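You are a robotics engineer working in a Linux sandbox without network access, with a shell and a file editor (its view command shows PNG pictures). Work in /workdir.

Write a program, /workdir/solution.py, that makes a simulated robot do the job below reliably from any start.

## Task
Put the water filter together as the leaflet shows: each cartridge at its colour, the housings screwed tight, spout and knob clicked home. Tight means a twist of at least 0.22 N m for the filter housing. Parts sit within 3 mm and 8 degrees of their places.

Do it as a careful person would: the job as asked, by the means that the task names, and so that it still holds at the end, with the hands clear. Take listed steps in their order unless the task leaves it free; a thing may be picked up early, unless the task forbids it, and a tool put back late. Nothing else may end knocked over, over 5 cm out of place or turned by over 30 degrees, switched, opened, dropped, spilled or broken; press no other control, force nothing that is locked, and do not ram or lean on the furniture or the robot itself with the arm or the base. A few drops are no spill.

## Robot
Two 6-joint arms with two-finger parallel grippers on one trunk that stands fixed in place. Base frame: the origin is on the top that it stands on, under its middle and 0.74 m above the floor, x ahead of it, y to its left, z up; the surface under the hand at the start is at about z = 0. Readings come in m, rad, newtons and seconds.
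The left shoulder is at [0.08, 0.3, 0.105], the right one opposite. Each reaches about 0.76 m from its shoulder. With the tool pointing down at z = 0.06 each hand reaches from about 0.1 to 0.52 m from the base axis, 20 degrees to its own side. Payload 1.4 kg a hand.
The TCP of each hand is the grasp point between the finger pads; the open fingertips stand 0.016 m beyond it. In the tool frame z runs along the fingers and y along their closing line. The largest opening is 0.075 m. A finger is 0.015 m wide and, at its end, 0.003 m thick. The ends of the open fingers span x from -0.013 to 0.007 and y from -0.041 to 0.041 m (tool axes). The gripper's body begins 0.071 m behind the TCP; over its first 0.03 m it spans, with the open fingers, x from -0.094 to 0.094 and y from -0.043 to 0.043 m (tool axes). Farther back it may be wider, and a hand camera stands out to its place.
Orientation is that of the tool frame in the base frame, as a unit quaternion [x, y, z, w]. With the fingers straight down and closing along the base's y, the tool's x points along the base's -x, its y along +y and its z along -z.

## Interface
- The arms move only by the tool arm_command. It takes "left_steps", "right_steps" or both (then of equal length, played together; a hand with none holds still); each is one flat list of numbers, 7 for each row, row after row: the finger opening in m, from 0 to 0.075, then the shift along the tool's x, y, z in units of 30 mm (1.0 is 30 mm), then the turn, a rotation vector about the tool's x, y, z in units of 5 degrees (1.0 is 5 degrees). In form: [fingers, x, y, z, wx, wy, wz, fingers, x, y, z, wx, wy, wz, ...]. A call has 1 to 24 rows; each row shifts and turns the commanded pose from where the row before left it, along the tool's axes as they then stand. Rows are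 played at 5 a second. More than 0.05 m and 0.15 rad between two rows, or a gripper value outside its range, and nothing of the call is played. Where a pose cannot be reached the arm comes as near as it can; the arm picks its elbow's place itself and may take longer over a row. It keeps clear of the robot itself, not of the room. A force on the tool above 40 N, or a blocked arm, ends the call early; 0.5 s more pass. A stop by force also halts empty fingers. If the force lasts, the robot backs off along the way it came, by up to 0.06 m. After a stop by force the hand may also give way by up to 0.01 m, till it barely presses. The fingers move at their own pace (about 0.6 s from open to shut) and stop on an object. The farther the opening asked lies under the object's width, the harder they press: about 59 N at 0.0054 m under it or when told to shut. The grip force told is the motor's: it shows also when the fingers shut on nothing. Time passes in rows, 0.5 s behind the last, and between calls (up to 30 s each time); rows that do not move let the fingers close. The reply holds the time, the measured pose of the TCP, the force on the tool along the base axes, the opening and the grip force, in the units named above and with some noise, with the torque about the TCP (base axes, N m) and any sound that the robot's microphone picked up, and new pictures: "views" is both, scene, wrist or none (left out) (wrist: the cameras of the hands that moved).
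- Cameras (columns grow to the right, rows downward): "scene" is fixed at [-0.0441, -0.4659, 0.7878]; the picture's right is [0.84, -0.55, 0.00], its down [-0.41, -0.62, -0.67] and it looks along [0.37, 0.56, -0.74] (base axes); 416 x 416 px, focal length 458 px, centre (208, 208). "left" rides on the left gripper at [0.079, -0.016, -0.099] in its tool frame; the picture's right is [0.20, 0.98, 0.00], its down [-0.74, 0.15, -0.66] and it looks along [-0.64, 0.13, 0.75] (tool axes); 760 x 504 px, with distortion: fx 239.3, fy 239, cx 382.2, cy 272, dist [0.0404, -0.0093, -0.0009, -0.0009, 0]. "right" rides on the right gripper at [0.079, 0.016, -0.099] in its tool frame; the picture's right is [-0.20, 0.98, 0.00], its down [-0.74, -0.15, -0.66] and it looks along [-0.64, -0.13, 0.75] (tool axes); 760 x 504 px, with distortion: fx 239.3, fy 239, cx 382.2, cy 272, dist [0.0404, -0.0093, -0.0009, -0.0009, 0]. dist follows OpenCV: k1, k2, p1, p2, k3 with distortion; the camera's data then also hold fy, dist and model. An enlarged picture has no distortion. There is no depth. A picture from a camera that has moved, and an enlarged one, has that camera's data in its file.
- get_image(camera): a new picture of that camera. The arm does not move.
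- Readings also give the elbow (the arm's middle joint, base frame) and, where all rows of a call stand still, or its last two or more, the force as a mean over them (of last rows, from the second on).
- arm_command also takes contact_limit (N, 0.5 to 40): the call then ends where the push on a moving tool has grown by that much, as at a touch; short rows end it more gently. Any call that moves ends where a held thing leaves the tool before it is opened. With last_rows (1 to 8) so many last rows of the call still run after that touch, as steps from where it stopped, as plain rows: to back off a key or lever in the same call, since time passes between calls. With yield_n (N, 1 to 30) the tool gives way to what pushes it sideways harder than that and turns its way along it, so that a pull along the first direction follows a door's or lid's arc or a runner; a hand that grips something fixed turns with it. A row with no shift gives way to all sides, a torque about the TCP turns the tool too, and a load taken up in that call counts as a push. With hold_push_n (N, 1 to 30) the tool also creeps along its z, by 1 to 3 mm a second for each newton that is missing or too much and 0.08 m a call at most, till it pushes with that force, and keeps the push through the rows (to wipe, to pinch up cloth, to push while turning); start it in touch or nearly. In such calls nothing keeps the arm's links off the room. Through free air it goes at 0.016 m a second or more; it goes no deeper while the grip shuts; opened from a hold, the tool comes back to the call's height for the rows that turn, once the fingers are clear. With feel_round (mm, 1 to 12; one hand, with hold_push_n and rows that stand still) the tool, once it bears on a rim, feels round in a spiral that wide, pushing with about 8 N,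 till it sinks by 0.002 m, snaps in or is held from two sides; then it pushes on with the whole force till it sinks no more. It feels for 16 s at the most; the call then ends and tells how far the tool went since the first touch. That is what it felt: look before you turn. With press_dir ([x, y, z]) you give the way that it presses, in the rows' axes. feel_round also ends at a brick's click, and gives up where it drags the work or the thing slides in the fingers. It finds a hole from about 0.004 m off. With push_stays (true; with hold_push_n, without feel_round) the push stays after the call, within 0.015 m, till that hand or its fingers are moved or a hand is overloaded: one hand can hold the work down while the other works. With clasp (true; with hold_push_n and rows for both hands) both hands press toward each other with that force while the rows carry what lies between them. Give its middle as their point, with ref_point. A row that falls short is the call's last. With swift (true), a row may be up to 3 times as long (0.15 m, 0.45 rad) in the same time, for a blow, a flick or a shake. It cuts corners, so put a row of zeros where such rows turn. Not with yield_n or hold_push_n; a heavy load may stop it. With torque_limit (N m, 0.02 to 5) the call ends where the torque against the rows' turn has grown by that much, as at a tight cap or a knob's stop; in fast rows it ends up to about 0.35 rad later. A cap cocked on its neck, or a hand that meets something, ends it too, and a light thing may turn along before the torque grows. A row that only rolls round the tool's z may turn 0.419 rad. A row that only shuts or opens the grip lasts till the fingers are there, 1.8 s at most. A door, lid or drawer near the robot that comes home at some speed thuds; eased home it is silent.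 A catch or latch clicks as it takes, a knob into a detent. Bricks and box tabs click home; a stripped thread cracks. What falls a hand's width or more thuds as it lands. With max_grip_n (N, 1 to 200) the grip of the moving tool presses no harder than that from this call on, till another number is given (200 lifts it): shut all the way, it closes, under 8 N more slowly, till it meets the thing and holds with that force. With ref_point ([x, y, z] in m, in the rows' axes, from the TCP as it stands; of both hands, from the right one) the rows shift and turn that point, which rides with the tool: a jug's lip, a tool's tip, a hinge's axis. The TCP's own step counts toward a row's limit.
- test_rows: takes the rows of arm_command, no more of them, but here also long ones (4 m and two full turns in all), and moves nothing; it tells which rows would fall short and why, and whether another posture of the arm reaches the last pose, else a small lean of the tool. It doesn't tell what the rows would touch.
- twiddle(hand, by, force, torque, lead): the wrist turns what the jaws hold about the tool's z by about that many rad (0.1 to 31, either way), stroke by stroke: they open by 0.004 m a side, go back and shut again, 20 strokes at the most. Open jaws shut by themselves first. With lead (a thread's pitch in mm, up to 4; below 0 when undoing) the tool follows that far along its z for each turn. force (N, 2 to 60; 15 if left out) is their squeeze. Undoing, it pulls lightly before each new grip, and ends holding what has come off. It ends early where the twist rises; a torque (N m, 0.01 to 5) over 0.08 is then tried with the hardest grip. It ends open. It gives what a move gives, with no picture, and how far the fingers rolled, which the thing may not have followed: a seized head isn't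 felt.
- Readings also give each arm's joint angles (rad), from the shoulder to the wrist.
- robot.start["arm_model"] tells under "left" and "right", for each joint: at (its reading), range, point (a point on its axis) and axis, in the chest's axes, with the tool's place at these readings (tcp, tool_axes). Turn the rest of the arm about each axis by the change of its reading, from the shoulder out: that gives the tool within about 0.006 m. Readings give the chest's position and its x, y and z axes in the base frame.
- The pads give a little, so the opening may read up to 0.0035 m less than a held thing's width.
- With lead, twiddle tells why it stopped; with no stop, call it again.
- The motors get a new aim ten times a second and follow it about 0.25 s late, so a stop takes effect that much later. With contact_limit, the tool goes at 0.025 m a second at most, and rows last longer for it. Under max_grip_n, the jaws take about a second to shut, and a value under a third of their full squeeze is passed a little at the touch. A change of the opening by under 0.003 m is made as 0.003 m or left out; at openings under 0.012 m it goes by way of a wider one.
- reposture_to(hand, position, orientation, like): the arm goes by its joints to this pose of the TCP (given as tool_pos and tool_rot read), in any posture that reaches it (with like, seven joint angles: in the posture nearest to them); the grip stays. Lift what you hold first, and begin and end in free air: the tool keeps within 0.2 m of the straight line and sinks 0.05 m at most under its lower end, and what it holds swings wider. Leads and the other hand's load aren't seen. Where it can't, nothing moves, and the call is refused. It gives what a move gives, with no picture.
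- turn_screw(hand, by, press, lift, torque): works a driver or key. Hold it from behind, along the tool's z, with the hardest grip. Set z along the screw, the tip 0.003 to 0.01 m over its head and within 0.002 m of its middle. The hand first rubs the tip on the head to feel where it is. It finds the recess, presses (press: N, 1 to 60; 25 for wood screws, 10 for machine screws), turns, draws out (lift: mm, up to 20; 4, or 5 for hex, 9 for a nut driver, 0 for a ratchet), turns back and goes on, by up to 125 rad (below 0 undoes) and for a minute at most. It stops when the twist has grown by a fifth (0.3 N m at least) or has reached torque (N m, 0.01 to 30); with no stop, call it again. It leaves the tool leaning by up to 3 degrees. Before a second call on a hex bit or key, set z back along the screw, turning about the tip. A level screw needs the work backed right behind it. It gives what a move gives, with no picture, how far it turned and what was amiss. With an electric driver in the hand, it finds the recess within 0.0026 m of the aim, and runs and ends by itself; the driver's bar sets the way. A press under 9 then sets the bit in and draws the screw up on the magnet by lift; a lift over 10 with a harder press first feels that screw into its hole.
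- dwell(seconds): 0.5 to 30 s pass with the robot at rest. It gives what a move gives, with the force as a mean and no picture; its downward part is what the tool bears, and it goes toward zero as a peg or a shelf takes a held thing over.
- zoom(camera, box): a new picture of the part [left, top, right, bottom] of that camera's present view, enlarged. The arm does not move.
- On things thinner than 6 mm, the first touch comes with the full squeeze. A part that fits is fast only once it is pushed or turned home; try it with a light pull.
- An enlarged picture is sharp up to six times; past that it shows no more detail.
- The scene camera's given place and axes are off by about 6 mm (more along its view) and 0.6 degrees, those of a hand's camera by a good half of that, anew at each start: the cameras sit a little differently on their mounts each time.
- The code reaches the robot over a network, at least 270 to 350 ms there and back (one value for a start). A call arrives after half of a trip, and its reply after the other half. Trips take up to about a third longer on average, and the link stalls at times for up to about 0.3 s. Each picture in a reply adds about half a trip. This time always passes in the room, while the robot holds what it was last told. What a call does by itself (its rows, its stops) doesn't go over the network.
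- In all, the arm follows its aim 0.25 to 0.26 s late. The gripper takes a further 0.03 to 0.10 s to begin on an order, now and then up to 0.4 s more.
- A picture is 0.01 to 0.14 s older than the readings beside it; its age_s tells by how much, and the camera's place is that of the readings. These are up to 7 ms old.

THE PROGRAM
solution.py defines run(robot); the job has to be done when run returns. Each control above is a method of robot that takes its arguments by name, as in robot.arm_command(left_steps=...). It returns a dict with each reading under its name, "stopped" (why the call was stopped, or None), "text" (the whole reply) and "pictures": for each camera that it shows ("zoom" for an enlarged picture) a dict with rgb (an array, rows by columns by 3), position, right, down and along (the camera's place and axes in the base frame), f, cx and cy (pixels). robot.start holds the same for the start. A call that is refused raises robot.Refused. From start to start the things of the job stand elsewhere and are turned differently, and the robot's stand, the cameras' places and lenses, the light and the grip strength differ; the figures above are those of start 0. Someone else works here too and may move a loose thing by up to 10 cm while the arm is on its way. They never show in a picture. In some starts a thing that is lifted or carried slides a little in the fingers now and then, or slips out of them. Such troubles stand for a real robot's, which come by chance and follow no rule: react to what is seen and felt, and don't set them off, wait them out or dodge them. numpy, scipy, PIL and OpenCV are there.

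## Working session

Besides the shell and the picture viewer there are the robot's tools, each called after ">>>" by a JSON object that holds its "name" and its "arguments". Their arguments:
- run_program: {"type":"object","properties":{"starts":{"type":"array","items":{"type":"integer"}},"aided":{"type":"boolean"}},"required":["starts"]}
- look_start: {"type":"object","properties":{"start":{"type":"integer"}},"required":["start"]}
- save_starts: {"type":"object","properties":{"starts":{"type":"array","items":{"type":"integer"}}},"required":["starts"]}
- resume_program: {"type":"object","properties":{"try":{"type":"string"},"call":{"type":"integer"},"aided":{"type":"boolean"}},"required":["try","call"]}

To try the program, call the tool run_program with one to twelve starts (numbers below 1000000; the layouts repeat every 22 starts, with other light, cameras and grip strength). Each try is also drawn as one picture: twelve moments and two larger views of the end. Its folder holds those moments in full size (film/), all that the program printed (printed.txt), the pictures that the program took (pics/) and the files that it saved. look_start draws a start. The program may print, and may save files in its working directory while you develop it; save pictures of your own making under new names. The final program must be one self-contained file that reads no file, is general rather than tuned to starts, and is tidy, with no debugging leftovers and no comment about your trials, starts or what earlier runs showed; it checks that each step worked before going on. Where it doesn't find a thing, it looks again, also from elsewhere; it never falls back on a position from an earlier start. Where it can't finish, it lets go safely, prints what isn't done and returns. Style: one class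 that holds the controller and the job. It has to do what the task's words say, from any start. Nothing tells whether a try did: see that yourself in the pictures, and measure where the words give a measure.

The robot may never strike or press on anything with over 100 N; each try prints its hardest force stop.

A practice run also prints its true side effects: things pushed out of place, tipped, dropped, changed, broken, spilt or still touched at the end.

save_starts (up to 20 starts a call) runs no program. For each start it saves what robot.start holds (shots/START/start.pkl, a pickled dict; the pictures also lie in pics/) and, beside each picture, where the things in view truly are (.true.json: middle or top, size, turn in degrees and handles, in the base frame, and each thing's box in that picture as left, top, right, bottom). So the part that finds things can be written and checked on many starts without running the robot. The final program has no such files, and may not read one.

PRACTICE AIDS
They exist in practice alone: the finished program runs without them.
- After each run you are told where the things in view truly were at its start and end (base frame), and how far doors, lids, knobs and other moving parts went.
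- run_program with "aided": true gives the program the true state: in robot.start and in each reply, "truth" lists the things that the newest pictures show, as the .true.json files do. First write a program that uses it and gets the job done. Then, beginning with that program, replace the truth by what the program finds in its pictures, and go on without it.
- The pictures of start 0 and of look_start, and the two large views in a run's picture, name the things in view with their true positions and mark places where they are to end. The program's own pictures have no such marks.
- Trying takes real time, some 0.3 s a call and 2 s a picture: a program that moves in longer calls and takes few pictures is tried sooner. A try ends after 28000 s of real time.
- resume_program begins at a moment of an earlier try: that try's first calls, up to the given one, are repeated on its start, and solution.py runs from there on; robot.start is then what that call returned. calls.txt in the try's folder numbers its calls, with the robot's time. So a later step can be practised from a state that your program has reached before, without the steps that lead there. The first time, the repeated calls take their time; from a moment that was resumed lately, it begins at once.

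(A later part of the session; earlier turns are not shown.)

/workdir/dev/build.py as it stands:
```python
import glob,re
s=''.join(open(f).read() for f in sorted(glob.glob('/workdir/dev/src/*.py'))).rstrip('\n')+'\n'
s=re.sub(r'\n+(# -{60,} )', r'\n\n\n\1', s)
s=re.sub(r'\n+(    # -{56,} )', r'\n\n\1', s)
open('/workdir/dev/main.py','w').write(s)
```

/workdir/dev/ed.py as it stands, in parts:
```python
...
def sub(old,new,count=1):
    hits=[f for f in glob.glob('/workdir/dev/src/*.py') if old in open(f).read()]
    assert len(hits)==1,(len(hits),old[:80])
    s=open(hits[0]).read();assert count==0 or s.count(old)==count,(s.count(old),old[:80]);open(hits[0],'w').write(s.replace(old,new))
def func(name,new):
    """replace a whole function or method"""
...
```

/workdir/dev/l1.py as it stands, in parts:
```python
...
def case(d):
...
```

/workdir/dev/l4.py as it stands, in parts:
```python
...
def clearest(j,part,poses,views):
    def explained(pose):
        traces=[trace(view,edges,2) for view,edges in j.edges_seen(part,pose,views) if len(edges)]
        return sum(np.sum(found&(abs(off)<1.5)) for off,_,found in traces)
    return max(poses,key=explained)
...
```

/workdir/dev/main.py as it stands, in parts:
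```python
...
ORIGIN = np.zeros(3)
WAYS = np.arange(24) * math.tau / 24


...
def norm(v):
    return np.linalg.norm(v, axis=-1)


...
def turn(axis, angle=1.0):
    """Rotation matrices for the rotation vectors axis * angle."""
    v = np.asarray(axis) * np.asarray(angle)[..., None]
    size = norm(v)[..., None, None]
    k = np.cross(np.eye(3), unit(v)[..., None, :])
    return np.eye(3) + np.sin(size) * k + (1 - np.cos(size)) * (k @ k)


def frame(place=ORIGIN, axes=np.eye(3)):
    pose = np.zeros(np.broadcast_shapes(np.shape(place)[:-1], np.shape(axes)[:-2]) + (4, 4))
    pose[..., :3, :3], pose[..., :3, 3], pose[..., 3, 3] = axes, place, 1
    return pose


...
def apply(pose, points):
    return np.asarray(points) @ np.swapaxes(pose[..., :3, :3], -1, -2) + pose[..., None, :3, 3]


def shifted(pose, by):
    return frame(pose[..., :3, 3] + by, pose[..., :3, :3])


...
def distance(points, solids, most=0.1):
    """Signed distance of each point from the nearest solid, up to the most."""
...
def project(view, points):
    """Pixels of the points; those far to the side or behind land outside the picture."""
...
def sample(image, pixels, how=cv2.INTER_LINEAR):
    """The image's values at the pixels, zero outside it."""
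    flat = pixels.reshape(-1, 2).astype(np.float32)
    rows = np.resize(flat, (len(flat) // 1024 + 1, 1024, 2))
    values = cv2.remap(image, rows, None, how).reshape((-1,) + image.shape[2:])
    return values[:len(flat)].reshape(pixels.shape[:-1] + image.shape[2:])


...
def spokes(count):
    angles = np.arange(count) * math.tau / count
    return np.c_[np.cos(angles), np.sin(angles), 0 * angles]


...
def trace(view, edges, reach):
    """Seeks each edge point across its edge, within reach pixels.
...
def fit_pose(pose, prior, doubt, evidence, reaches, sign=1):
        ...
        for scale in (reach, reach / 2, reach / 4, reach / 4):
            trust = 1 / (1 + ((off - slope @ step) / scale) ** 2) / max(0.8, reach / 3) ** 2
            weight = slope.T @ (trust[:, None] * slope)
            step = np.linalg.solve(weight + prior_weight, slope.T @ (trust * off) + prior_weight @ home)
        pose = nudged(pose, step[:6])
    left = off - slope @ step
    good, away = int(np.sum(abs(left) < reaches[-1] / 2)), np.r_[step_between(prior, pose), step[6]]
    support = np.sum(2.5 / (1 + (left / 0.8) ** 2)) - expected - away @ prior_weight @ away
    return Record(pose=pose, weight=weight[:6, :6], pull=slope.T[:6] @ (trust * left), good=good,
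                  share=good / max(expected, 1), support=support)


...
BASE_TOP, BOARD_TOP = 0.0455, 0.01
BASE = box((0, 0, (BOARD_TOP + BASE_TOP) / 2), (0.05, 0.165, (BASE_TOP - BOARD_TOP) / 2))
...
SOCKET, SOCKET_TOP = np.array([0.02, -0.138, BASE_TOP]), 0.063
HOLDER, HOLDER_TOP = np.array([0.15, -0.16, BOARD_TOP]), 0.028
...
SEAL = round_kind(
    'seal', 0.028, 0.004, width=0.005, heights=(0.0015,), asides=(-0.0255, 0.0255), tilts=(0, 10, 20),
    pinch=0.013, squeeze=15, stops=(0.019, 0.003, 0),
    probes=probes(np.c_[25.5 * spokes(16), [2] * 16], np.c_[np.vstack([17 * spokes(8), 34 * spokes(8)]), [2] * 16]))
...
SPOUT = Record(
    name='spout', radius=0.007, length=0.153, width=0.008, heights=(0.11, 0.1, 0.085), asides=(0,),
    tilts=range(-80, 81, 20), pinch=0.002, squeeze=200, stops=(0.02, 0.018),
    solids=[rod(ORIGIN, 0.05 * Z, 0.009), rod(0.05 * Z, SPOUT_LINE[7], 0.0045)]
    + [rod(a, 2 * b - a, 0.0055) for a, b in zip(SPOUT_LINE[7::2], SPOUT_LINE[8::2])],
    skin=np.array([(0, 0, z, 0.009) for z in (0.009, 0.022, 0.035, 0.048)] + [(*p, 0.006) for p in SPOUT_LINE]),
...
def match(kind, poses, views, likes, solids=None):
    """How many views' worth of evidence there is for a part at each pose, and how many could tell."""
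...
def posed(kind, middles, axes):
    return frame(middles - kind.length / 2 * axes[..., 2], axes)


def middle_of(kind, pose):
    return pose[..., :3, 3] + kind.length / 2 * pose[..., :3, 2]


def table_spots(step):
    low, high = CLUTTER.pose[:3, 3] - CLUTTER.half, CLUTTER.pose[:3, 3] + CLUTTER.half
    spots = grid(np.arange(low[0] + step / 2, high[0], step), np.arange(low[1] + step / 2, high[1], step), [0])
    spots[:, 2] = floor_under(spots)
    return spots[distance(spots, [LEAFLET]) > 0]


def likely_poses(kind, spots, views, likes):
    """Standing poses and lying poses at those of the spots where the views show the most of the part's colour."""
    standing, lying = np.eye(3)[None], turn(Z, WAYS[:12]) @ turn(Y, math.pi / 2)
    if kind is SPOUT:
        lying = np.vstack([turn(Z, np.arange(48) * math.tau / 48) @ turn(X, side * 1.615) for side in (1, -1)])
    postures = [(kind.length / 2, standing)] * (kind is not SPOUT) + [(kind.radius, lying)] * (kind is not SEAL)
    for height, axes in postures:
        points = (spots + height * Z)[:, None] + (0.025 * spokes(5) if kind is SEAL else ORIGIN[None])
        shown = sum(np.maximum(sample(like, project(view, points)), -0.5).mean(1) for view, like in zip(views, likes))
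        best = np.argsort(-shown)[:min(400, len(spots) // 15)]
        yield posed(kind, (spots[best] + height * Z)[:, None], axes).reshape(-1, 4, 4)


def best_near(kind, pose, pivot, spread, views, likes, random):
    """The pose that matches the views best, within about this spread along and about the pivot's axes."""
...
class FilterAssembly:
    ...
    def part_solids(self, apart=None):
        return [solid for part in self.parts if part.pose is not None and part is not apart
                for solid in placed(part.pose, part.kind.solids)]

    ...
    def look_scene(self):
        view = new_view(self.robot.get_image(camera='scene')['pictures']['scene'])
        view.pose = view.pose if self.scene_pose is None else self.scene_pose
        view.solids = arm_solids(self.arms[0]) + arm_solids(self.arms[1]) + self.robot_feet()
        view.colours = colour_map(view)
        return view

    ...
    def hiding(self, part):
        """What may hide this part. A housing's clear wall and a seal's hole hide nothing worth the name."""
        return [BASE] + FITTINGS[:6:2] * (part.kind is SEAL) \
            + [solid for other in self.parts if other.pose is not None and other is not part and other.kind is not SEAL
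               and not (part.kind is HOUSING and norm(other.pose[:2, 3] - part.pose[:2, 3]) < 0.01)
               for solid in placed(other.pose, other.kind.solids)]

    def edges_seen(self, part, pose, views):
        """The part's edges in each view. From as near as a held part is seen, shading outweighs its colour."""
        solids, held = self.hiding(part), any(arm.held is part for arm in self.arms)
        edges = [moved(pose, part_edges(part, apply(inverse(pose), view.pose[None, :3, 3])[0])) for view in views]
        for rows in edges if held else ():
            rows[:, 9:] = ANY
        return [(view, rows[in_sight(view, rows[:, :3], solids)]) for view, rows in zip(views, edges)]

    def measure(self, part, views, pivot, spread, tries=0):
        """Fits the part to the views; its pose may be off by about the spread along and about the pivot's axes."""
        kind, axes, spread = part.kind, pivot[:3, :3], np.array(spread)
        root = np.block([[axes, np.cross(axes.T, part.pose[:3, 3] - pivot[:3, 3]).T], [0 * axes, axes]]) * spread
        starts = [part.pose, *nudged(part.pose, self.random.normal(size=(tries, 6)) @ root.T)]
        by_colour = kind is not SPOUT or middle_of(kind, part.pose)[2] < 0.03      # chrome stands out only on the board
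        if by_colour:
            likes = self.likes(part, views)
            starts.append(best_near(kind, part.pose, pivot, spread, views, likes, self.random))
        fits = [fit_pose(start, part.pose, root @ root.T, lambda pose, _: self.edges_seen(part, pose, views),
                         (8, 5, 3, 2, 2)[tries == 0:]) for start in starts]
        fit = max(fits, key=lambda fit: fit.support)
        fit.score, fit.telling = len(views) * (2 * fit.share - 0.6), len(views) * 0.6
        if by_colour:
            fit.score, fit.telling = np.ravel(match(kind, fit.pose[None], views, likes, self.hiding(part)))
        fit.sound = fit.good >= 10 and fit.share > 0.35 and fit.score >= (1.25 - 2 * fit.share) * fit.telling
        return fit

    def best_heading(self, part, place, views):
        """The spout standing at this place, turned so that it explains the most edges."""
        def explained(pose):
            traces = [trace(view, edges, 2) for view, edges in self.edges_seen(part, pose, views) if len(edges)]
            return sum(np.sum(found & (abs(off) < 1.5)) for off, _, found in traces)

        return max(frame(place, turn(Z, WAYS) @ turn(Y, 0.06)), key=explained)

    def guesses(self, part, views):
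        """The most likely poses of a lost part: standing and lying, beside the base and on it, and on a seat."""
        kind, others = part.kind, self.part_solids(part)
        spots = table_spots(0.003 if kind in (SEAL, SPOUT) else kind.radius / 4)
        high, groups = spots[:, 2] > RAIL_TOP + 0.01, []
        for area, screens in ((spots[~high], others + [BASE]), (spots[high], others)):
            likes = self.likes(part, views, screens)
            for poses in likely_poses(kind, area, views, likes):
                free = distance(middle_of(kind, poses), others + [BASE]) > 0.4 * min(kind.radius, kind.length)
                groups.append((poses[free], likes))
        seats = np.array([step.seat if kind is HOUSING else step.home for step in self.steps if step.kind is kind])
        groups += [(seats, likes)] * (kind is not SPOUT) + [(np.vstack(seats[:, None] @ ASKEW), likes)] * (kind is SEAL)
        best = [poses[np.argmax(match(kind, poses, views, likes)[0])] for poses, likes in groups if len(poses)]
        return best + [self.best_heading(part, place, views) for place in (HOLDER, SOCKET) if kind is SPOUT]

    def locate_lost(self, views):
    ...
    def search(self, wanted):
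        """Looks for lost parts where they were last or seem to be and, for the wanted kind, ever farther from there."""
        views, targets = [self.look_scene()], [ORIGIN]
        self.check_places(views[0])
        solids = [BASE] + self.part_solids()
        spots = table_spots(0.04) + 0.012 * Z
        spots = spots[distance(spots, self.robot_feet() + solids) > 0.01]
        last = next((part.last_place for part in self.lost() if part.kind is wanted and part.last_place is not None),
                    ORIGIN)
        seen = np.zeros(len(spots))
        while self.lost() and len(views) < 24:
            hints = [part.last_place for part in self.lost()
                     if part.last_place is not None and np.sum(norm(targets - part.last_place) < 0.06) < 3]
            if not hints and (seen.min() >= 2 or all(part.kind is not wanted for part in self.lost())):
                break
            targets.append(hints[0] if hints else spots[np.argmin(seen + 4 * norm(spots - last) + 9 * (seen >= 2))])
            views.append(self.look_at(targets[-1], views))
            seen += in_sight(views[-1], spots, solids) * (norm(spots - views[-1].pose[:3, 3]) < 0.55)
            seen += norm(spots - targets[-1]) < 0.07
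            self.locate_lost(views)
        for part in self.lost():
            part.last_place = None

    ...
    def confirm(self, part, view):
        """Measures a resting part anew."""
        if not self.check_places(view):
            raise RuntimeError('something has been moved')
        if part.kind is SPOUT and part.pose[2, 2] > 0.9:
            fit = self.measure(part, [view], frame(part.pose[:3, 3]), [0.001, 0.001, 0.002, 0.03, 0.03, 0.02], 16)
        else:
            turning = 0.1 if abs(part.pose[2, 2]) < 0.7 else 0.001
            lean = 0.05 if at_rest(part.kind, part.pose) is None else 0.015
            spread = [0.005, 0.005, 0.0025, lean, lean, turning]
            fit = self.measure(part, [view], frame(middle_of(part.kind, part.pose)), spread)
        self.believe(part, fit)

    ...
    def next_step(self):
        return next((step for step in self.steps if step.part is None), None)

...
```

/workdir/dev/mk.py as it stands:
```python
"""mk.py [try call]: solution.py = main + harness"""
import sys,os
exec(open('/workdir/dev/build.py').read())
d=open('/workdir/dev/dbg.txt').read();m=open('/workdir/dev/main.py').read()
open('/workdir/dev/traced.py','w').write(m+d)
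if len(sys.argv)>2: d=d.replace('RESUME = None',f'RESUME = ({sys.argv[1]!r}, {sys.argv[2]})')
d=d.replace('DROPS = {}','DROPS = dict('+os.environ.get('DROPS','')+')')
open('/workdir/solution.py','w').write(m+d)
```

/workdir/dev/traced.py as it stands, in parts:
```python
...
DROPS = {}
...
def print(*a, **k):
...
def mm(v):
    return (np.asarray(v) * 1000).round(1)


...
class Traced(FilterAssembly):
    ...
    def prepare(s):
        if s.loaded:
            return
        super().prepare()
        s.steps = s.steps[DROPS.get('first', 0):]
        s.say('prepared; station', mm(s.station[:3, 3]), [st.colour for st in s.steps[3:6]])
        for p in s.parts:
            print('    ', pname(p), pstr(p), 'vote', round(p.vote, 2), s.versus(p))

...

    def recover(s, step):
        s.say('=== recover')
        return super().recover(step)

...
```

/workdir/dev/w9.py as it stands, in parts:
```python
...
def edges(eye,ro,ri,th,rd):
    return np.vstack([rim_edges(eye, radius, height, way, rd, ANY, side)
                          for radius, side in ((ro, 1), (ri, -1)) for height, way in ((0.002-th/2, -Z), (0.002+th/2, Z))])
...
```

View /workdir/pics/m.png

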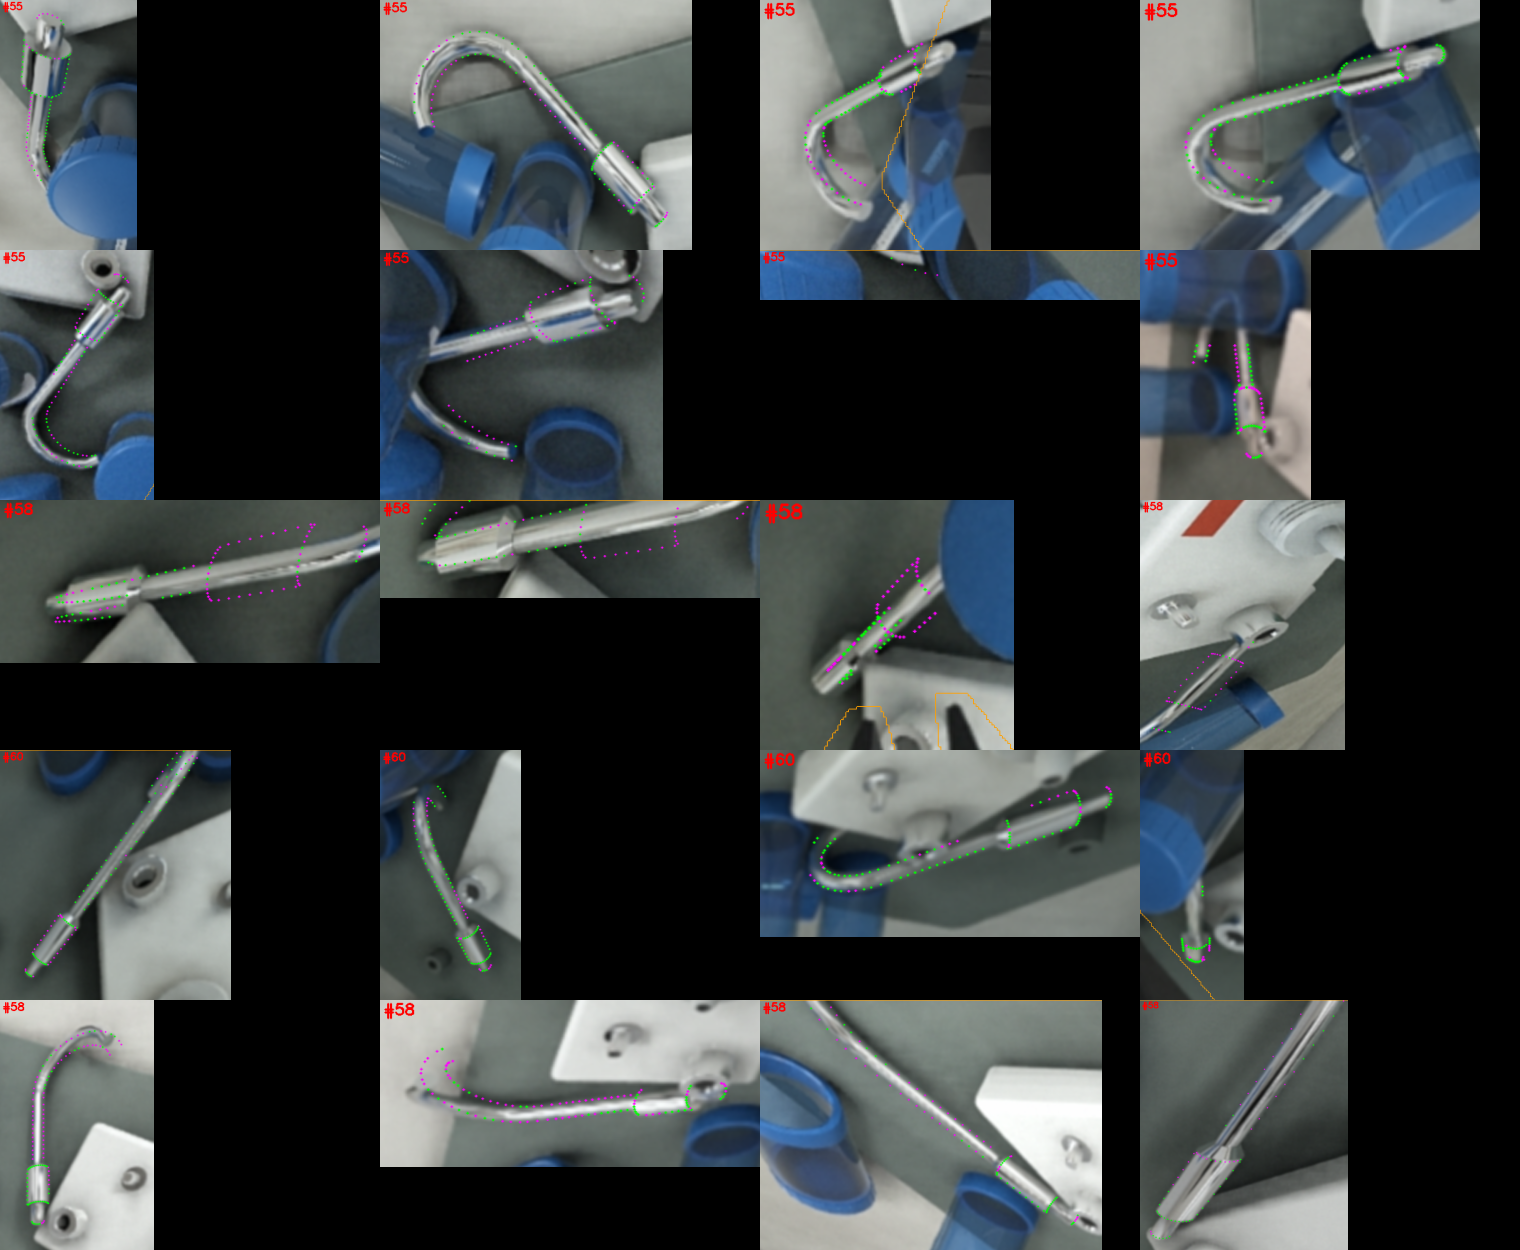

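```bash
cd /workdir/dev; cp -r src src_055; cat ed.py | head -40; cat > e.py <<'E'
from ed import *
func('likely_poses','''def poses_at(kind, middles, axes, views, likes, count):
    """Poses with all these axes at those of the middles where the views show the most of the part's colour."""
    points = middles[:, None] + (0.025 * spokes(5) if kind is SEAL else ORIGIN[None])
    shown = sum(np.maximum(sample(like, project(view, points)), -0.5).mean(1) for view, like in zip(views, likes))
    return posed(kind, middles[np.argsort(-shown)[:count], None], axes).reshape(-1, 4, 4)


def likely_poses(kind, spots, views, likes):
    """Standing poses and lying poses at the most likely of the spots."""
    standing, lying = np.eye(3)[None], turn(Z, WAYS[:12]) @ turn(Y, math.pi / 2)
    if kind is SPOUT:
        lying = np.vstack([turn(Z, FINE_WAYS) @ turn(X, side * 1.615) for side in (1, -1)])
    postures = [(kind.length / 2, standing)] * (kind is not SPOUT) + [(kind.radius, lying)] * (kind is not SEAL)
    for height, axes in postures:
        yield poses_at(kind, spots + height * Z, axes, views, likes, min(400, len(spots) // 15))


def leaning_poses(slope, views, likes):
    """Likely poses of a spout that leans on the base at this slope."""
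    spots = table_spots(0.004) * [1, 1, 0] + (BOARD_TOP + SPOUT.radius + 0.07 * abs(slope)) * Z
    axes = turn(Z, FINE_WAYS)[:, None] @ turn(X, math.pi / 2 + slope) @ turn(Z, WAYS[::3])
    poses = poses_at(SPOUT, spots[distance(spots, [BASE]) < 0.09], axes.reshape(-1, 3, 3), views, likes, 150)
    skin = apply(poses, SPOUT.skin[::3, :3])
    gaps = distance(skin, [BASE]).min(-1)
    return poses[(gaps > 0) & (gaps < 0.02) & (skin[..., 2].min(-1) > -0.003)]
''')
sub("WAYS = np.arange(24) * math.tau / 24\n","WAYS, FINE_WAYS = (np.arange(count) * math.tau / count for count in (24, 48))\n")
func('best_heading','''    def clearest(self, part, poses, views):
        """Of these poses, the one that explains the most edges."""
        def explained(pose):
            traces = [trace(view, edges, 2) for view, edges in self.edges_seen(part, pose, views) if len(edges)]
            return sum(np.sum(found & (abs(off) < 1.5)) for off, _, found in traces)

        return max(poses, key=explained)

    def leaning(self, part, views):
        """The most likely poses of a fallen spout that leans on the base, with its hook up and with it down.

        Colour finds the line of its stem. Edges tell how far along that line it lies and how it is rolled.
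        """
        likes = self.likes(part, views, self.part_solids(part) + [BASE])
        slides, rolls = frame(np.linspace(-0.021, 0.021, 15)[:, None] * Z), frame(ORIGIN, turn(Z, WAYS))
        for side in (1, -1):
            poses = np.vstack([leaning_poses(side * slope, views, likes) for slope in (0.2, 0.4)])
            if len(poses):
                pose = poses[np.argmax(match(SPOUT, poses, views, likes)[0])]
                pivot, spread = shifted(pose, SPOUT.length / 2 * pose[:3, 2]), np.r_[[0.004] * 3, 0.08, 0.08, 0.3]
                part.pose = best_near(SPOUT, pose, pivot, spread, views, likes, self.random)
                for _ in range(2):
                    pose = self.measure(part, views, pivot, [0.003] * 3 + [0.1] * 3).pose
                    part.pose = self.clearest(part, self.clearest(part, pose @ slides, views) @ rolls, views)
                yield part.pose
''')
sub("""        return best + [self.best_heading(part, place, views) for place in (HOLDER, SOCKET) if kind is SPOUT]
""","""        if kind is SPOUT:
            headings = turn(Z, WAYS) @ turn(Y, 0.06)
            best += [self.clearest(part, frame(place, headings), views) for place in (HOLDER, SOCKET)]
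            best += self.leaning(part, views[-4:]) if part.attempts and len(views) > 2 else ()
        return best
""")
sub("""        if by_colour:
            fit.score, fit.telling = np.ravel(""","""        if by_colour and (kind is not SPOUT or fit.share < 0.62):
            fit.score, fit.telling = np.ravel(""")
sub("""            fit = self.measure(part, [view], frame(middle_of(part.kind, part.pose)), spread)
        self.believe""","""            fit = self.measure(part, [view], frame(middle_of(part.kind, part.pose)), spread, 12 * (part.kind is SPOUT))
        self.believe""")
E
python e.py; python build.py; diff main.py <(git show 2>/dev/null) >/dev/null; awk 'length>120' main.py; grep -n "attempts" main.py; (python l1.py "(3,4)" 214 220 204 208 216 2>&1 | cut -c1-260 > l_a.txt &) ; python l1.py "(3,4)" 212 200 207 221 2>&1 | cut -c1-260; sleep 25; cat l_a.txt
```

```text
import glob
def sub(old,new,count=1):
    hits=[f for f in glob.glob('/workdir/dev/src/*.py') if old in open(f).read()]
    assert len(hits)==1,(len(hits),old[:80])
    s=open(hits[0]).read();assert count==0 or s.count(old)==count,(s.count(old),old[:80]);open(hits[0],'w').write(s.replace(old,new))
def func(name,new):
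    """replace a whole function or method"""
    import re
    for f in glob.glob('/workdir/dev/src/*.py'):
        s=open(f).read();m=re.search(r'^( *)(@staticmethod\n *)?def '+name+r'\(',s,re.M)
        if m:
            ind=len(m.group(1));lines=s[m.start():].split('\n');i=2 if m.group(2) else 1
            while i<len(lines) and (not lines[i].strip() or len(lines[i])-len(lines[i].lstrip())>ind): i+=1
            while not lines[i-1].strip(): i-=1
            rest='\n'.join(lines[i:])
            open(f,'w').write(s[:m.start()]+(new.strip('\n')+'\n'+rest if new.strip() else rest.lstrip('\n')));return
    raise KeyError(name)
import atexit;atexit.register(lambda:exec(open('/workdir/dev/build.py').read()))
951:                             turned=None, attempts=0, awkward=0) for step in self.steps[::-1]]
1411:            best += self.leaning(part, views[-4:]) if part.attempts and len(views) > 2 else ()
2022:        for awkward, part in product(range(3), sorted(loose, key=lambda part: part.attempts // 3)):
2027:                part.attempts += 1
start212 3 found [ 2.3 -3.4 -1.7] 92 21.2s e423 t105 sh0.35 0.3/1.8U | e418 t104 sh0.50 1.2/1.8 | e76 t79 sh0.36 0.3/1.8U | e73 t79 sh0.38 0.5/1.8U | e4 t92 sh0.88 3.5/1.8 | e348 t89 sh0.25 -0.1/0.6U | e121 t4 sh0.26 -0.2/1.8U | e185 t4 sh0.30 0.0/1.2U | e418 
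start212 4 found [ 1.5 -1.8  1.9] 92 22.6s e330 t110 sh0.40 0.8/2.4U | e331 t111 sh0.62 2.6/2.4 | e65 t78 sh0.33 0.2/2.4U | e57 t78 sh0.34 0.5/2.7U | e3 t97 sh0.58 2.7/3.3 | e348 t89 sh0.25 -0.1/0.6U | e96 t3 sh0.26 -0.3/2.4U | e185 t4 sh0.30 0.0/1.2U | e348 t
start200 3 found [ 1.8 -2.3 -1.2] 93 22.1s e351 t115 sh0.37 0.4/1.8U | e353 t113 sh0.39 0.5/1.8U | e343 t67 sh0.35 0.3/1.8U | e324 t65 sh0.61 1.8/1.8 | e3 t92 sh0.88 2.3/1.2 | e308 t88 sh0.39 0.2/0.6U | e156 t5 sh0.17 -0.8/1.8U | e177 t2 sh0.27 -0.2/1.8U | e31
start200 4 found [ 1.9 -2.8 -1.7] 93 23.6s e2 t92 sh0.71 3.3/2.4 | e4 t92 sh0.74 3.5/2.4 | e343 t67 sh0.35 0.4/2.4U | e321 t66 sh0.46 1.3/2.4 | e4 t92 sh0.74 2.6/1.8 | e329 t89 sh0.52 0.4/0.6 | e155 t3 sh0.19 -0.9/2.4U | e177 t2 sh0.27 -0.2/1.8U | e4 t92 sh0.7
start207 3 no  93 4.4s e99 t92 sh0.43 -0.3/0.4U | e345 t85 sh0.41 0.2/0.6U | e117 t3 sh0.30 0.0/1.2U | e190 t3 sh0.28 -0.0/0.6U
start207 4 no  93 4.2s e102 t93 sh0.51 -0.6/0.4U | e345 t85 sh0.41 0.2/0.6U | e117 t3 sh0.30 0.0/1.2U | e190 t3 sh0.28 -0.0/0.6U
start221 3 found [98.  62.6 71.2] 93 4.6s e82 t100 sh0.51 0.1/0.3 | e418 t91 sh0.33 0.1/1.2U | e136 t5 sh0.85 1.1/0.6 | e178 t3 sh0.47 0.7/1.2
start221 4 found [98.  62.6 71.2] 93 5.8s e82 t99 sh0.55 0.2/0.3 | e418 t91 sh0.33 0.1/1.2U | e136 t5 sh0.85 1.1/0.6 | e178 t3 sh0.47 0.7/1.2
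```

```bash
cd /workdir/dev; cat l_a.txt | cut -c1-100; cat > l5.py <<'E'
from l1 import *
for d in sys.argv[2:]:
    d='055_start'+d
    j,sp,views,true,t=case(d);j.hush=[]
    for n in eval(sys.argv[1]):
        sp.pose=None;j.fits=[];V=views[:n]
        G=list(j.leaning(sp,V[-4:]));s=''
        def err(p): return mm(middle_of(SPOUT,p)+0.029*p[:3,0]+0.0025*p[:3,2]-true)
        for sp.pose in G:
            f=j.measure(sp,V,frame(middle_of(SPOUT,sp.pose)),[.0014]*3+[.12]*3)
            sc,te=np.ravel(match(SPOUT,f.pose[None],V,j.likes(sp,V),j.hiding(sp)))
            sc2,te2=np.ravel(match(SPOUT,f.pose[None],V,j.likes(sp,V,j.hiding(sp)),j.hiding(sp)))
            s+=f' | e{norm(err(f.pose)):3.0f} z{1000*middle_of(SPOUT,f.pose)[2]:.0f} good {f.good} sh{f.share:.2f} col {sc:.1f}/{te:.1f} {sc2:.1f}/{te2:.1f}'
        print(d[9:],n,s,flush=True)
E
(python l5.py "(3,4)" 214 220 204 208 > l_a.txt 2>&1 &) ; python l5.py "(3,4)" 216 212 200; sleep 32; cat l_a.txt
```

```text
216 3  | e  3 z31 good 240 sh0.70 col 1.5/2.7 1.5/2.7 | e 33 z39 good 148 sh0.42 col -0.5/2.4 -0.3/2.2
216 4  | e  9 z32 good 272 sh0.61 col 2.4/3.4 2.4/3.4 | e 21 z30 good 197 sh0.44 col -2.0/3.1 -1.1/2.1
212 3  | e418 z33 good 51 sh0.41 col -0.0/0.5 -0.0/0.5 | e 70 z22 good 113 sh0.38 col -1.5/2.7 -1.5/2.7
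212 4  | e321 z40 good 35 sh0.47 col -0.5/0.2 -0.5/0.2 | e 73 z23 good 140 sh0.38 col -1.0/2.8 -1.0/2.8
200 3  | e311 z55 good 55 sh0.54 col -0.6/0.6 -0.4/0.4 | e324 z49 good 33 sh0.59 col -0.4/0.7 -0.3/0.6
200 4  | e  4 z17 good 213 sh0.74 col 1.8/2.3 1.8/2.3 | e320 z52 good 21 sh0.38 col -0.6/0.6 -0.5/0.5
start214 3 found [2.1 4.2 1.5] 119 24.4s e32 t118 sh0.38 0.5/1.8U | e23 t119 sh0.44 0.8/1.8 | e82 t64 sh0.30 -0.0/1.8U | e70 t65 sh0.33 0.2/1.8U | e26 t99 sh0.46 0.3/0.8 | e353 t91 sh0.48 0.7/1.2 | e216 t1 sh0.20 -0.6/1.8U | e172 t5 sh0.32 0.1/1.8U | e5 t119 s
start214 4 found [ 2.2 -3.7 -6.5] 119 25.9s220 4  | e  4 z36 good 131 sh0.49 col 0.7/0.9 0.7/0.9 | e 64 z44 good 97 sh0.37 col -0.5/1.5 0.3/0.7
204 3  | e 17 z47 good 67 sh0.34 col -0.2/1.8 -0.2/1.8 | e  4 z43 good 140 sh0.80 col -0.4/1.4 -0.4/1.4
204 4  | e 57 z45 good 98 sh0.40 col -0.1/2.1 -0.1/2.0 | e 51 z42 good 190 sh0.67 col 0.7/1.9 0.7/1.8
208 3  | e327 z17 good 90 sh0.38 col -0.2/0.9 -0.2/0.9 | e  4 z50 good 156 sh0.70 col -0.1/1.3 0.1/1.2
208 4  | e 26 z61 good 87 sh0.34 col -1.0/1.4 -0.5/0.9 | e  4 z51 good 234 sh0.70 col 0.3/2.1 0.4/1.9
 109 19.2s e9 t108 sh0.46 1.2/2.4 | e5 t109 sh0.67 3.0/2.4 | e62 t70 sh0.40 0.8/2.4U | e62 t70 sh0.37 0.5/2.4U | e37 t91 sh0.33 0.2/0.7U | e340 t91 sh0.24 -0.2/1.2U | e176 t2 sh0.34 0.2/1.8U | e107 t4 sh0.28 -0.1/1.8U | e6 t109
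start204 3 found [-4.  -0.5  0.1] 67 17.9s e49 t112 sh0.27 -0.2/1.8U | e18 t113 sh0.37 0.4/1.8U | e38 t68 sh0.78 2.9/1.8 | e4 t68 sh0.80 3.0/1.8 | e212 t93 sh0.14 0.3/0.3U | e65 t87 sh0.30 0.0/1.2U | e107 t5 sh0.35 0.2/1.2U | e143 t4 sh0.28 -0.1/1.2U | e17 t11
start204 4 found [ 7.1 15.8 47.7] 67 19.4s e26 t108 sh0.32 0.1/2.4U | e16 t107 sh0.46 1.3/2.4 | e39 t67 sh0.73 3.4/2.4 | e51 t68 sh0.65 2.8/2.4 | e65 t92 sh0.22 -0.4/0.9U | e386 t91 sh0.40 0.8/2.4U | e146 t2 sh0.31 0.1/1.8U | e142 t3 sh0.26 -0.2/1.8U | e27 t10
start208 3 found [-3.7  0.3 -2.2] 72 16.7s e318 t97 sh0.37 -0.2/0.8U | e325 t97 sh0.35 -0.3/0.8U | e53 t67 sh0.32 0.1/1.8U | e52 t70 sh0.47 1.0/1.8 | e297 t97 sh0.36 -0.2/1.5U | e30 t91 sh0.37 0.3/1.2U | e92 t6 sh0.18 -0.5/1.2U | e122 t5 sh0.41 0.7/1.8U | e327
start208 4 found [-1.  -3.2  1. ] 72 29.1s e68 t105 sh0.30 -0.0/2.4U | e73 t102 sh0.36 0.5/2.4U | e54 t70 sh0.31 0.1/2.4U | e3 t72 sh0.68 3.0/2.4 | e69 t101 sh0.29 -0.2/0.5U | e32 t89 sh0.33 0.2/1.8U | e94 t8 sh0.18 -0.7/1.8U | e122 t6 sh0.32 0.2/2.4U | e60 t1
start216 3 found [-2.7 -1.  -1.5] 106 34.7s e9 t104 sh0.65 2.1/1.8 | e3 t105 sh0.70 2.4/1.8 | e30 t69 sh0.41 0.6/1.8U | e34 t67 sh0.43 0.8/1.8 | e35 t89 sh0.46 -0.5/1.3U | e86 t98 sh0.32 0.1/1.8U | e223 t3 sh0.40 0.4/1.2U | e101 t5 sh0.33 0.2/1.8U | e3 t105 sh
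start216 4 found [-2.1 -0.4 -5.8] 106 45.1s e6 t105 sh0.63 2.6/2.4 | e6 t105 sh0.63 2.6/2.4 | e50 t77 sh0.35 0.4/2.4U | e21 t76 sh0.40 0.8/2.4U | e79 t88 sh0.34 -1.4/2.3U | e99 t97 sh0.29 -0.1/2.4U | e222 t3 sh0.31 0.1/1.8U | e110 t4 sh0.23 -0.6/2.4U | e6 t105
```

```bash
cd /workdir/dev; cat > e.py <<'E'
from ed import *
sub("""good=good,
                  share=good / max(expected, 1), support=support)""","""good=good,
                  expected=expected, share=good / max(expected, 1), support=support)""")
sub("""        fit.score, fit.telling = len(views) * (2 * fit.share - 0.6), len(views) * 0.6
""","""        full_views = min(len(views), fit.expected / 90)
        fit.score, fit.telling = full_views * (2 * fit.share - 0.6), full_views * 0.6
""")
sub("if part.attempts and len(views) > 2 else ()","if part.attempts and 2 < len(views) < 8 else ()")
d=open('dbg.txt').read()
d=d.replace("        s.steps = s.steps[DROPS.get('first', 0):]\n","")
d=d.replace("    def recover(s, step):","""    def next_step(s):
        step = next((step for step in s.steps[DROPS.get('first', 0):] if step.part is None), None)
        if step is not None and DROPS.get('first') and (step.misses > 0 or step.tries > 12):
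            s.look_scene()
            raise StopIteration
        return step

    def search(s, wanted):
        if DROPS.get('first'):
            s.parts = [p for p in s.parts if p.pose is not None or p.kind is wanted]
        return super().search(wanted)

    def recover(s, step):""")
open('dbg.txt','w').write(d)
E
python e.py; python build.py; grep -n "fit_pose(" main.py | head; grep -n "\.score" main.py | cut -c1-140; sed -i 's/len(views) < 24:/len(views) < 24:/' main.py; DROPS="spout=1,first=10" python mk.py; sed -i 's/while self.lost() and len(views) < 24:/while self.lost() and len(views) < 9:/' ../solution.py; python -c "import ast;ast.parse(open('/workdir/solution.py').read())"
```

```text
456:def fit_pose(pose, prior, doubt, evidence, reaches, sign=1):
520:    return fit_pose(inverse(move) @ arm.told_mount, arm.told_mount, spread @ spread.T, evidence,
1199:        fit = fit_pose(start, prior, doubt, evidence, reaches, -1)
1360:        fits = [fit_pose(start, part.pose, root @ root.T, lambda pose, _: self.edges_seen(part, pose, views),
1364:        fit.score, fit.telling = full_views * (2 * fit.share - 0.6), full_views * 0.6
1366:            fit.score, fit.telling = np.ravel(match(kind, fit.pose[None], views, likes, self.hiding(part)))
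1367:        fit.sound = fit.good >= 10 and fit.share > 0.35 and fit.score >= (1.25 - 2 * fit.share) * fit.telling
1425:                fit.worth = fit.score * (0.5 + fit.share) * (1 if resting is None else 1.2)
1429:            part.last_place = middle_of(kind, best.pose) if best.sound and best.score > 0.4 else part.last_place
1430:            part.pose = best.pose if best.sound and best.score > 1.1 else None
1911:        best = max(fits, key=lambda fit: fit.support + 40 * (2 * fit.score - fit.telling))
```

>>> {"name": "run_program", "arguments": {"starts": [214,220,204,208,207,209], "aided": true}}

```text
start 214: the program ran to its end; ended at 421 s after 134 calls; force stops 0; side effects: none; picture: runs/056_start214/film.png
truly, at the start (base frame, m): housing seal middle [0.365, 0.39, 0.021], turned -90.0 degrees; sediment cartridge middle [0.262, 0.513, 0.055], turned -77.0 degrees; housing seal middle [0.365, 0.298, 0.021], turned -90.0 degrees; carbon cartridge middle [0.33, 0.53, 0.055], turned -138.0 degrees; housing seal middle [0.365, 0.206, 0.021], turned -90.0 degrees; ceramic cartridge middle [0.153, 0.546, 0.055], turned -129.0 degrees; filter housing middle [0.195, -0.03, 0.066], turned -90.0 degrees; filter housing middle [0.15, -0.115, 0.037], turned 146.0 degrees; filter housing middle [0.321, -0.096, 0.037], turned 168.0 degrees; filter spout middle [0.38, 0.002, 0.087], turned -90.0 degrees; flow knob middle [0.438, 0.165, 0.021], turned -78.0 degrees; grey filter board middle [0.305, 0.195, 0.014], turned -90.0 degrees; water filter base middle [0.23, 0.195, 0.046], turned -90.0 degrees; leaflet middle [0.59, 0.193, 0.133], turned -92.0 degrees
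truly, at the end (base frame, m): housing seal middle [0.365, 0.39, 0.021], turned -90.0 degrees; sediment cartridge middle [0.262, 0.513, 0.055], turned -77.0 degrees; housing seal middle [0.365, 0.298, 0.021], turned -90.0 degrees; carbon cartridge middle [0.33, 0.53, 0.055], turned -138.0 degrees; housing seal middle [0.365, 0.206, 0.021], turned -90.0 degrees; ceramic cartridge middle [0.153, 0.546, 0.055], turned -129.0 degrees; filter housing middle [0.195, -0.03, 0.066], turned -90.0 degrees; filter housing middle [0.15, -0.115, 0.037], turned 146.0 degrees; filter housing middle [0.398, -0.114, 0.037], turned -12.0 degrees; filter spout middle [0.25, 0.028, 0.125], turned -91.0 degrees; flow knob middle [0.438, 0.165, 0.021], turned -78.0 degrees; water filter base middle [0.23, 0.195, 0.046], turned -90.0 degrees; grey filter board middle [0.305, 0.195, 0.014], turned -90.0 degrees; leaflet middle [0.59, 0.193, 0.133], turned -92.0 degrees
Not fitted: black seal, black seal, black seal, yellow cartridge, black cartridge, red cartridge, blue housing, blue housing, blue housing, teal knob.

start 220: the program ran to its end; ended at 320 s after 98 calls; force stops 0; side effects: none; picture: runs/056_start220/film.png
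truly, at the start (base frame, m): housing seal middle [0.415, 0.29, 0.021], turned -90.0 degrees; sediment cartridge middle [0.273, 0.345, 0.055], turned -5.0 degrees; housing seal middle [0.415, 0.198, 0.021], turned -90.0 degrees; carbon cartridge middle [0.33, 0.37, 0.055], turned -90.0 degrees; housing seal middle [0.415, 0.106, 0.021], turned -90.0 degrees; ceramic cartridge middle [0.205, 0.399, 0.055], turned 167.0 degrees; filter housing middle [0.245, -0.13, 0.066], turned -90.0 degrees; filter housing middle [0.267, -0.263, 0.037], turned -166.0 degrees; filter housing middle [0.34, -0.175, 0.066], turned -90.0 degrees; filter spout middle [0.43, -0.098, 0.087], turned -90.0 degrees; flow knob middle [0.474, 0.065, 0.021], turned 41.0 degrees; grey filter board middle [0.355, 0.095, 0.014], turned -90.0 degrees; water filter base middle [0.28, 0.095, 0.046], turned -90.0 degrees; leaflet middle [0.644, 0.077, 0.133], turned -92.0 degrees
truly, at the end (base frame, m): housing seal middle [0.415, 0.29, 0.021], turned -90.0 degrees; sediment cartridge middle [0.273, 0.345, 0.055], turned -5.0 degrees; housing seal middle [0.415, 0.198, 0.021], turned -90.0 degrees; carbon cartridge middle [0.33, 0.37, 0.055], turned -90.0 degrees; housing seal middle [0.415, 0.106, 0.021], turned -90.0 degrees; ceramic cartridge middle [0.205, 0.399, 0.055], turned 167.0 degrees; filter housing middle [0.245, -0.13, 0.066], turned -90.0 degrees; filter housing middle [0.267, -0.263, 0.037], turned -166.0 degrees; filter housing middle [0.34, -0.175, 0.066], turned -90.0 degrees; filter spout middle [0.3, -0.072, 0.125], turned -90.0 degrees; flow knob middle [0.474, 0.065, 0.021], turned 41.0 degrees; water filter base middle [0.28, 0.095, 0.046], turned -90.0 degrees; grey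 filter board middle [0.355, 0.095, 0.014], turned -90.0 degrees; leaflet middle [0.644, 0.077, 0.133], turned -92.0 degrees
Not fitted: black seal, black seal, black seal, yellow cartridge, black cartridge, red cartridge, blue housing, blue housing, blue housing, teal knob.

start 204: the program ran to its end; ended at 441 s after 151 calls; force stops 0; side effects: none; picture: runs/056_start204/film.png
truly, at the start (base frame, m): housing seal middle [0.415, 0.24, 0.021], turned -90.0 degrees; sediment cartridge middle [0.216, 0.265, 0.055], turned -149.0 degrees; housing seal middle [0.415, 0.148, 0.021], turned -90.0 degrees; carbon cartridge middle [0.353, 0.317, 0.055], turned -36.0 degrees; housing seal middle [0.415, 0.056, 0.021], turned -90.0 degrees; ceramic cartridge middle [0.278, 0.394, 0.055], turned -120.0 degrees; filter housing middle [0.245, -0.18, 0.066], turned -90.0 degrees; filter housing middle [0.236, -0.31, 0.037], turned 157.0 degrees; filter housing middle [0.363, -0.29, 0.037], turned -57.0 degrees; filter spout middle [0.43, -0.149, 0.087], turned -90.0 degrees; flow knob middle [0.414, -0.009, 0.021], turned -177.0 degrees; grey filter board middle [0.355, 0.045, 0.014], turned -90.0 degrees; water filter base middle [0.28, 0.045, 0.046], turned -90.0 degrees; leaflet middle [0.643, 0.042, 0.133], turned -89.0 degrees
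truly, at the end (base frame, m): housing seal middle [0.415, 0.24, 0.021], turned -90.0 degrees; sediment cartridge middle [0.216, 0.265, 0.055], turned -149.0 degrees; housing seal middle [0.415, 0.148, 0.021], turned -90.0 degrees; carbon cartridge middle [0.353, 0.317, 0.055], turned -36.0 degrees; housing seal middle [0.415, 0.056, 0.021], turned -90.0 degrees; ceramic cartridge middle [0.278, 0.394, 0.055], turned -120.0 degrees; filter housing middle [0.245, -0.18, 0.066], turned -90.0 degrees; filter housing middle [0.236, -0.31, 0.037], turned 157.0 degrees; filter housing middle [0.362, -0.291, 0.037], turned -56.0 degrees; filter spout middle [0.299, -0.122, 0.125], turned -92.0 degrees; flow knob middle [0.414, -0.009, 0.021], turned -177.0 degrees; water filter base middle [0.28, 0.045, 0.046], turned -90.0 degrees; grey filter board middle [0.355, 0.045, 0.014], turned -90.0 degrees
Not fitted: black seal, black seal, black seal, yellow cartridge, black cartridge, red cartridge, blue housing, blue housing, blue housing, teal knob.

start 208: the program ran to its end; ended at 516 s after 101 calls; force stops 0; side effects: none; picture: runs/056_start208/film.png
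truly, at the start (base frame, m): housing seal middle [0.415, 0.34, 0.021], turned -90.0 degrees; sediment cartridge middle [0.194, 0.387, 0.055], turned 92.0 degrees; housing seal middle [0.415, 0.248, 0.021], turned -90.0 degrees; carbon cartridge middle [0.311, 0.44, 0.055], turned -108.0 degrees; housing seal middle [0.415, 0.156, 0.021], turned -90.0 degrees; ceramic cartridge middle [0.226, 0.483, 0.055], turned -138.0 degrees; filter housing middle [0.245, -0.08, 0.066], turned -90.0 degrees; filter housing middle [0.251, -0.135, 0.037], turned 111.0 degrees; filter housing middle [0.34, -0.125, 0.066], turned -90.0 degrees; filter spout middle [0.43, -0.048, 0.087], turned -90.0 degrees; flow knob middle [0.484, 0.029, 0.021], turned -72.0 degrees; water filter base middle [0.28, 0.145, 0.046], turned -90.0 degrees; grey filter board middle [0.355, 0.145, 0.014], turned -90.0 degrees
truly, at the end (base frame, m): housing seal middle [0.415, 0.34, 0.021], turned -90.0 degrees; sediment cartridge middle [0.194, 0.387, 0.055], turned 92.0 degrees; housing seal middle [0.415, 0.248, 0.021], turned -90.0 degrees; carbon cartridge middle [0.311, 0.44, 0.055], turned -108.0 degrees; housing seal middle [0.415, 0.156, 0.021], turned -90.0 degrees; ceramic cartridge middle [0.226, 0.483, 0.055], turned -138.0 degrees; filter housing middle [0.244, -0.079, 0.066], turned -89.0 degrees; filter housing middle [0.251, -0.134, 0.037], turned 111.0 degrees; filter housing middle [0.34, -0.125, 0.066], turned -90.0 degrees; filter spout middle [0.128, 0.604, 0.008], turned 129.0 degrees; flow knob middle [0.484, 0.029, 0.021], turned -72.0 degrees

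start 207: the program ran to its end; ended at 558 s after 181 calls; force stops 0; side effects: none; picture: runs/056_start207/film.png
truly, at the start (base frame, m): housing seal middle [0.415, 0.34, 0.021], turned -90.0 degrees; sediment cartridge middle [0.275, 0.401, 0.055], turned -128.0 degrees; housing seal middle [0.415, 0.248, 0.021], turned -90.0 degrees; carbon cartridge middle [0.379, 0.46, 0.055], turned 152.0 degrees; housing seal middle [0.415, 0.156, 0.021], turned -90.0 degrees; ceramic cartridge middle [0.291, 0.559, 0.017], turned -179.0 degrees; filter housing middle [0.245, -0.08, 0.066], turned -90.0 degrees; filter housing middle [0.262, -0.18, 0.037], turned -97.0 degrees; filter housing middle [0.386, -0.133, 0.037], turned -14.0 degrees; filter spout middle [0.43, -0.048, 0.087], turned -90.0 degrees; flow knob middle [0.448, 0.089, 0.021], turned -81.0 degrees; water filter base middle [0.28, 0.145, 0.046], turned -90.0 degrees; grey filter board middle [0.355, 0.145, 0.014], turned -90.0 degrees
truly, at the end (base frame, m): housing seal middle [0.415, 0.34, 0.021], turned -90.0 degrees; sediment cartridge middle [0.275, 0.401, 0.055], turned -128.0 degrees; housing seal middle [0.415, 0.248, 0.021], turned -90.0 degrees; carbon cartridge middle [0.379, 0.46, 0.055], turned 152.0 degrees; housing seal middle [0.415, 0.156, 0.021], turned -90.0 degrees; ceramic cartridge middle [0.291, 0.559, 0.017], turned -179.0 degrees; filter housing middle [0.245, -0.08, 0.066], turned -90.0 degrees; filter housing middle [0.259, -0.186, 0.037], turned -104.0 degrees; filter housing middle [0.388, -0.133, 0.037], turned -14.0 degrees; filter spout middle [0.3, -0.022, 0.125], turned -89.0 degrees; flow knob middle [0.448, 0.089, 0.021], turned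 -81.0 degrees; water filter base middle [0.28, 0.145, 0.046], turned -90.0 degrees; grey filter board middle [0.355, 0.145, 0.014], turned -90.0 degrees; leaflet middle [0.642, 0.16, 0.133], turned -89.0 degrees
Not fitted: black seal, black seal, black seal, yellow cartridge, black cartridge, red cartridge, blue housing, blue housing, blue housing, teal knob.

start 209: the program ran to its end; ended at 436 s after 162 calls; force stops 0; side effects: none; picture: runs/056_start209/film.png
truly, at the start (base frame, m): housing seal middle [0.415, 0.34, 0.021], turned -90.0 degrees; sediment cartridge middle [0.311, 0.371, 0.055], turned 77.0 degrees; housing seal middle [0.415, 0.248, 0.021], turned -90.0 degrees; carbon cartridge middle [0.343, 0.438, 0.055], turned 135.0 degrees; housing seal middle [0.415, 0.156, 0.021], turned -90.0 degrees; ceramic cartridge middle [0.234, 0.458, 0.055], turned -99.0 degrees; filter housing middle [0.173, -0.116, 0.035], turned -118.0 degrees; filter housing middle [0.129, -0.195, 0.027], turned -179.0 degrees; filter housing middle [0.34, -0.125, 0.066], turned -90.0 degrees; filter spout middle [0.43, -0.048, 0.087], turned -90.0 degrees; flow knob middle [0.377, 0.057, 0.021], turned -107.0 degrees; grey filter board middle [0.355, 0.145, 0.014], turned -90.0 degrees; water filter base middle [0.28, 0.145, 0.046], turned -90.0 degrees; leaflet middle [0.653, 0.121, 0.133], turned -90.0 degrees
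truly, at the end (base frame, m): housing seal middle [0.415, 0.34, 0.021], turned -90.0 degrees; sediment cartridge middle [0.311, 0.371, 0.055], turned 77.0 degrees; housing seal middle [0.415, 0.248, 0.021], turned -90.0 degrees; carbon cartridge middle [0.343, 0.438, 0.055], turned 135.0 degrees; housing seal middle [0.415, 0.156, 0.021], turned -90.0 degrees; ceramic cartridge middle [0.234, 0.458, 0.055], turned -99.0 degrees; filter housing middle [0.173, -0.116, 0.035], turned -117.0 degrees; filter housing middle [0.13, -0.195, 0.027], turned -179.0 degrees; filter housing middle [0.335, -0.124, 0.066], turned -90.0 degrees; filter spout middle [0.3, -0.022, 0.125], turned -91.0 degrees; flow knob middle [0.377, 0.057, 0.021], turned -107.0 degrees; water filter base middle [0.28, 0.145, 0.046], turned -90.0 degrees; grey filter board middle [0.355, 0.145, 0.014], turned -90.0 degrees; leaflet middle [0.653, 0.121, 0.133], turned -90.0 degrees
Not fitted: black seal, black seal, black seal, yellow cartridge, black cartridge, red cartridge, blue housing, blue housing, blue housing, teal knob.
```

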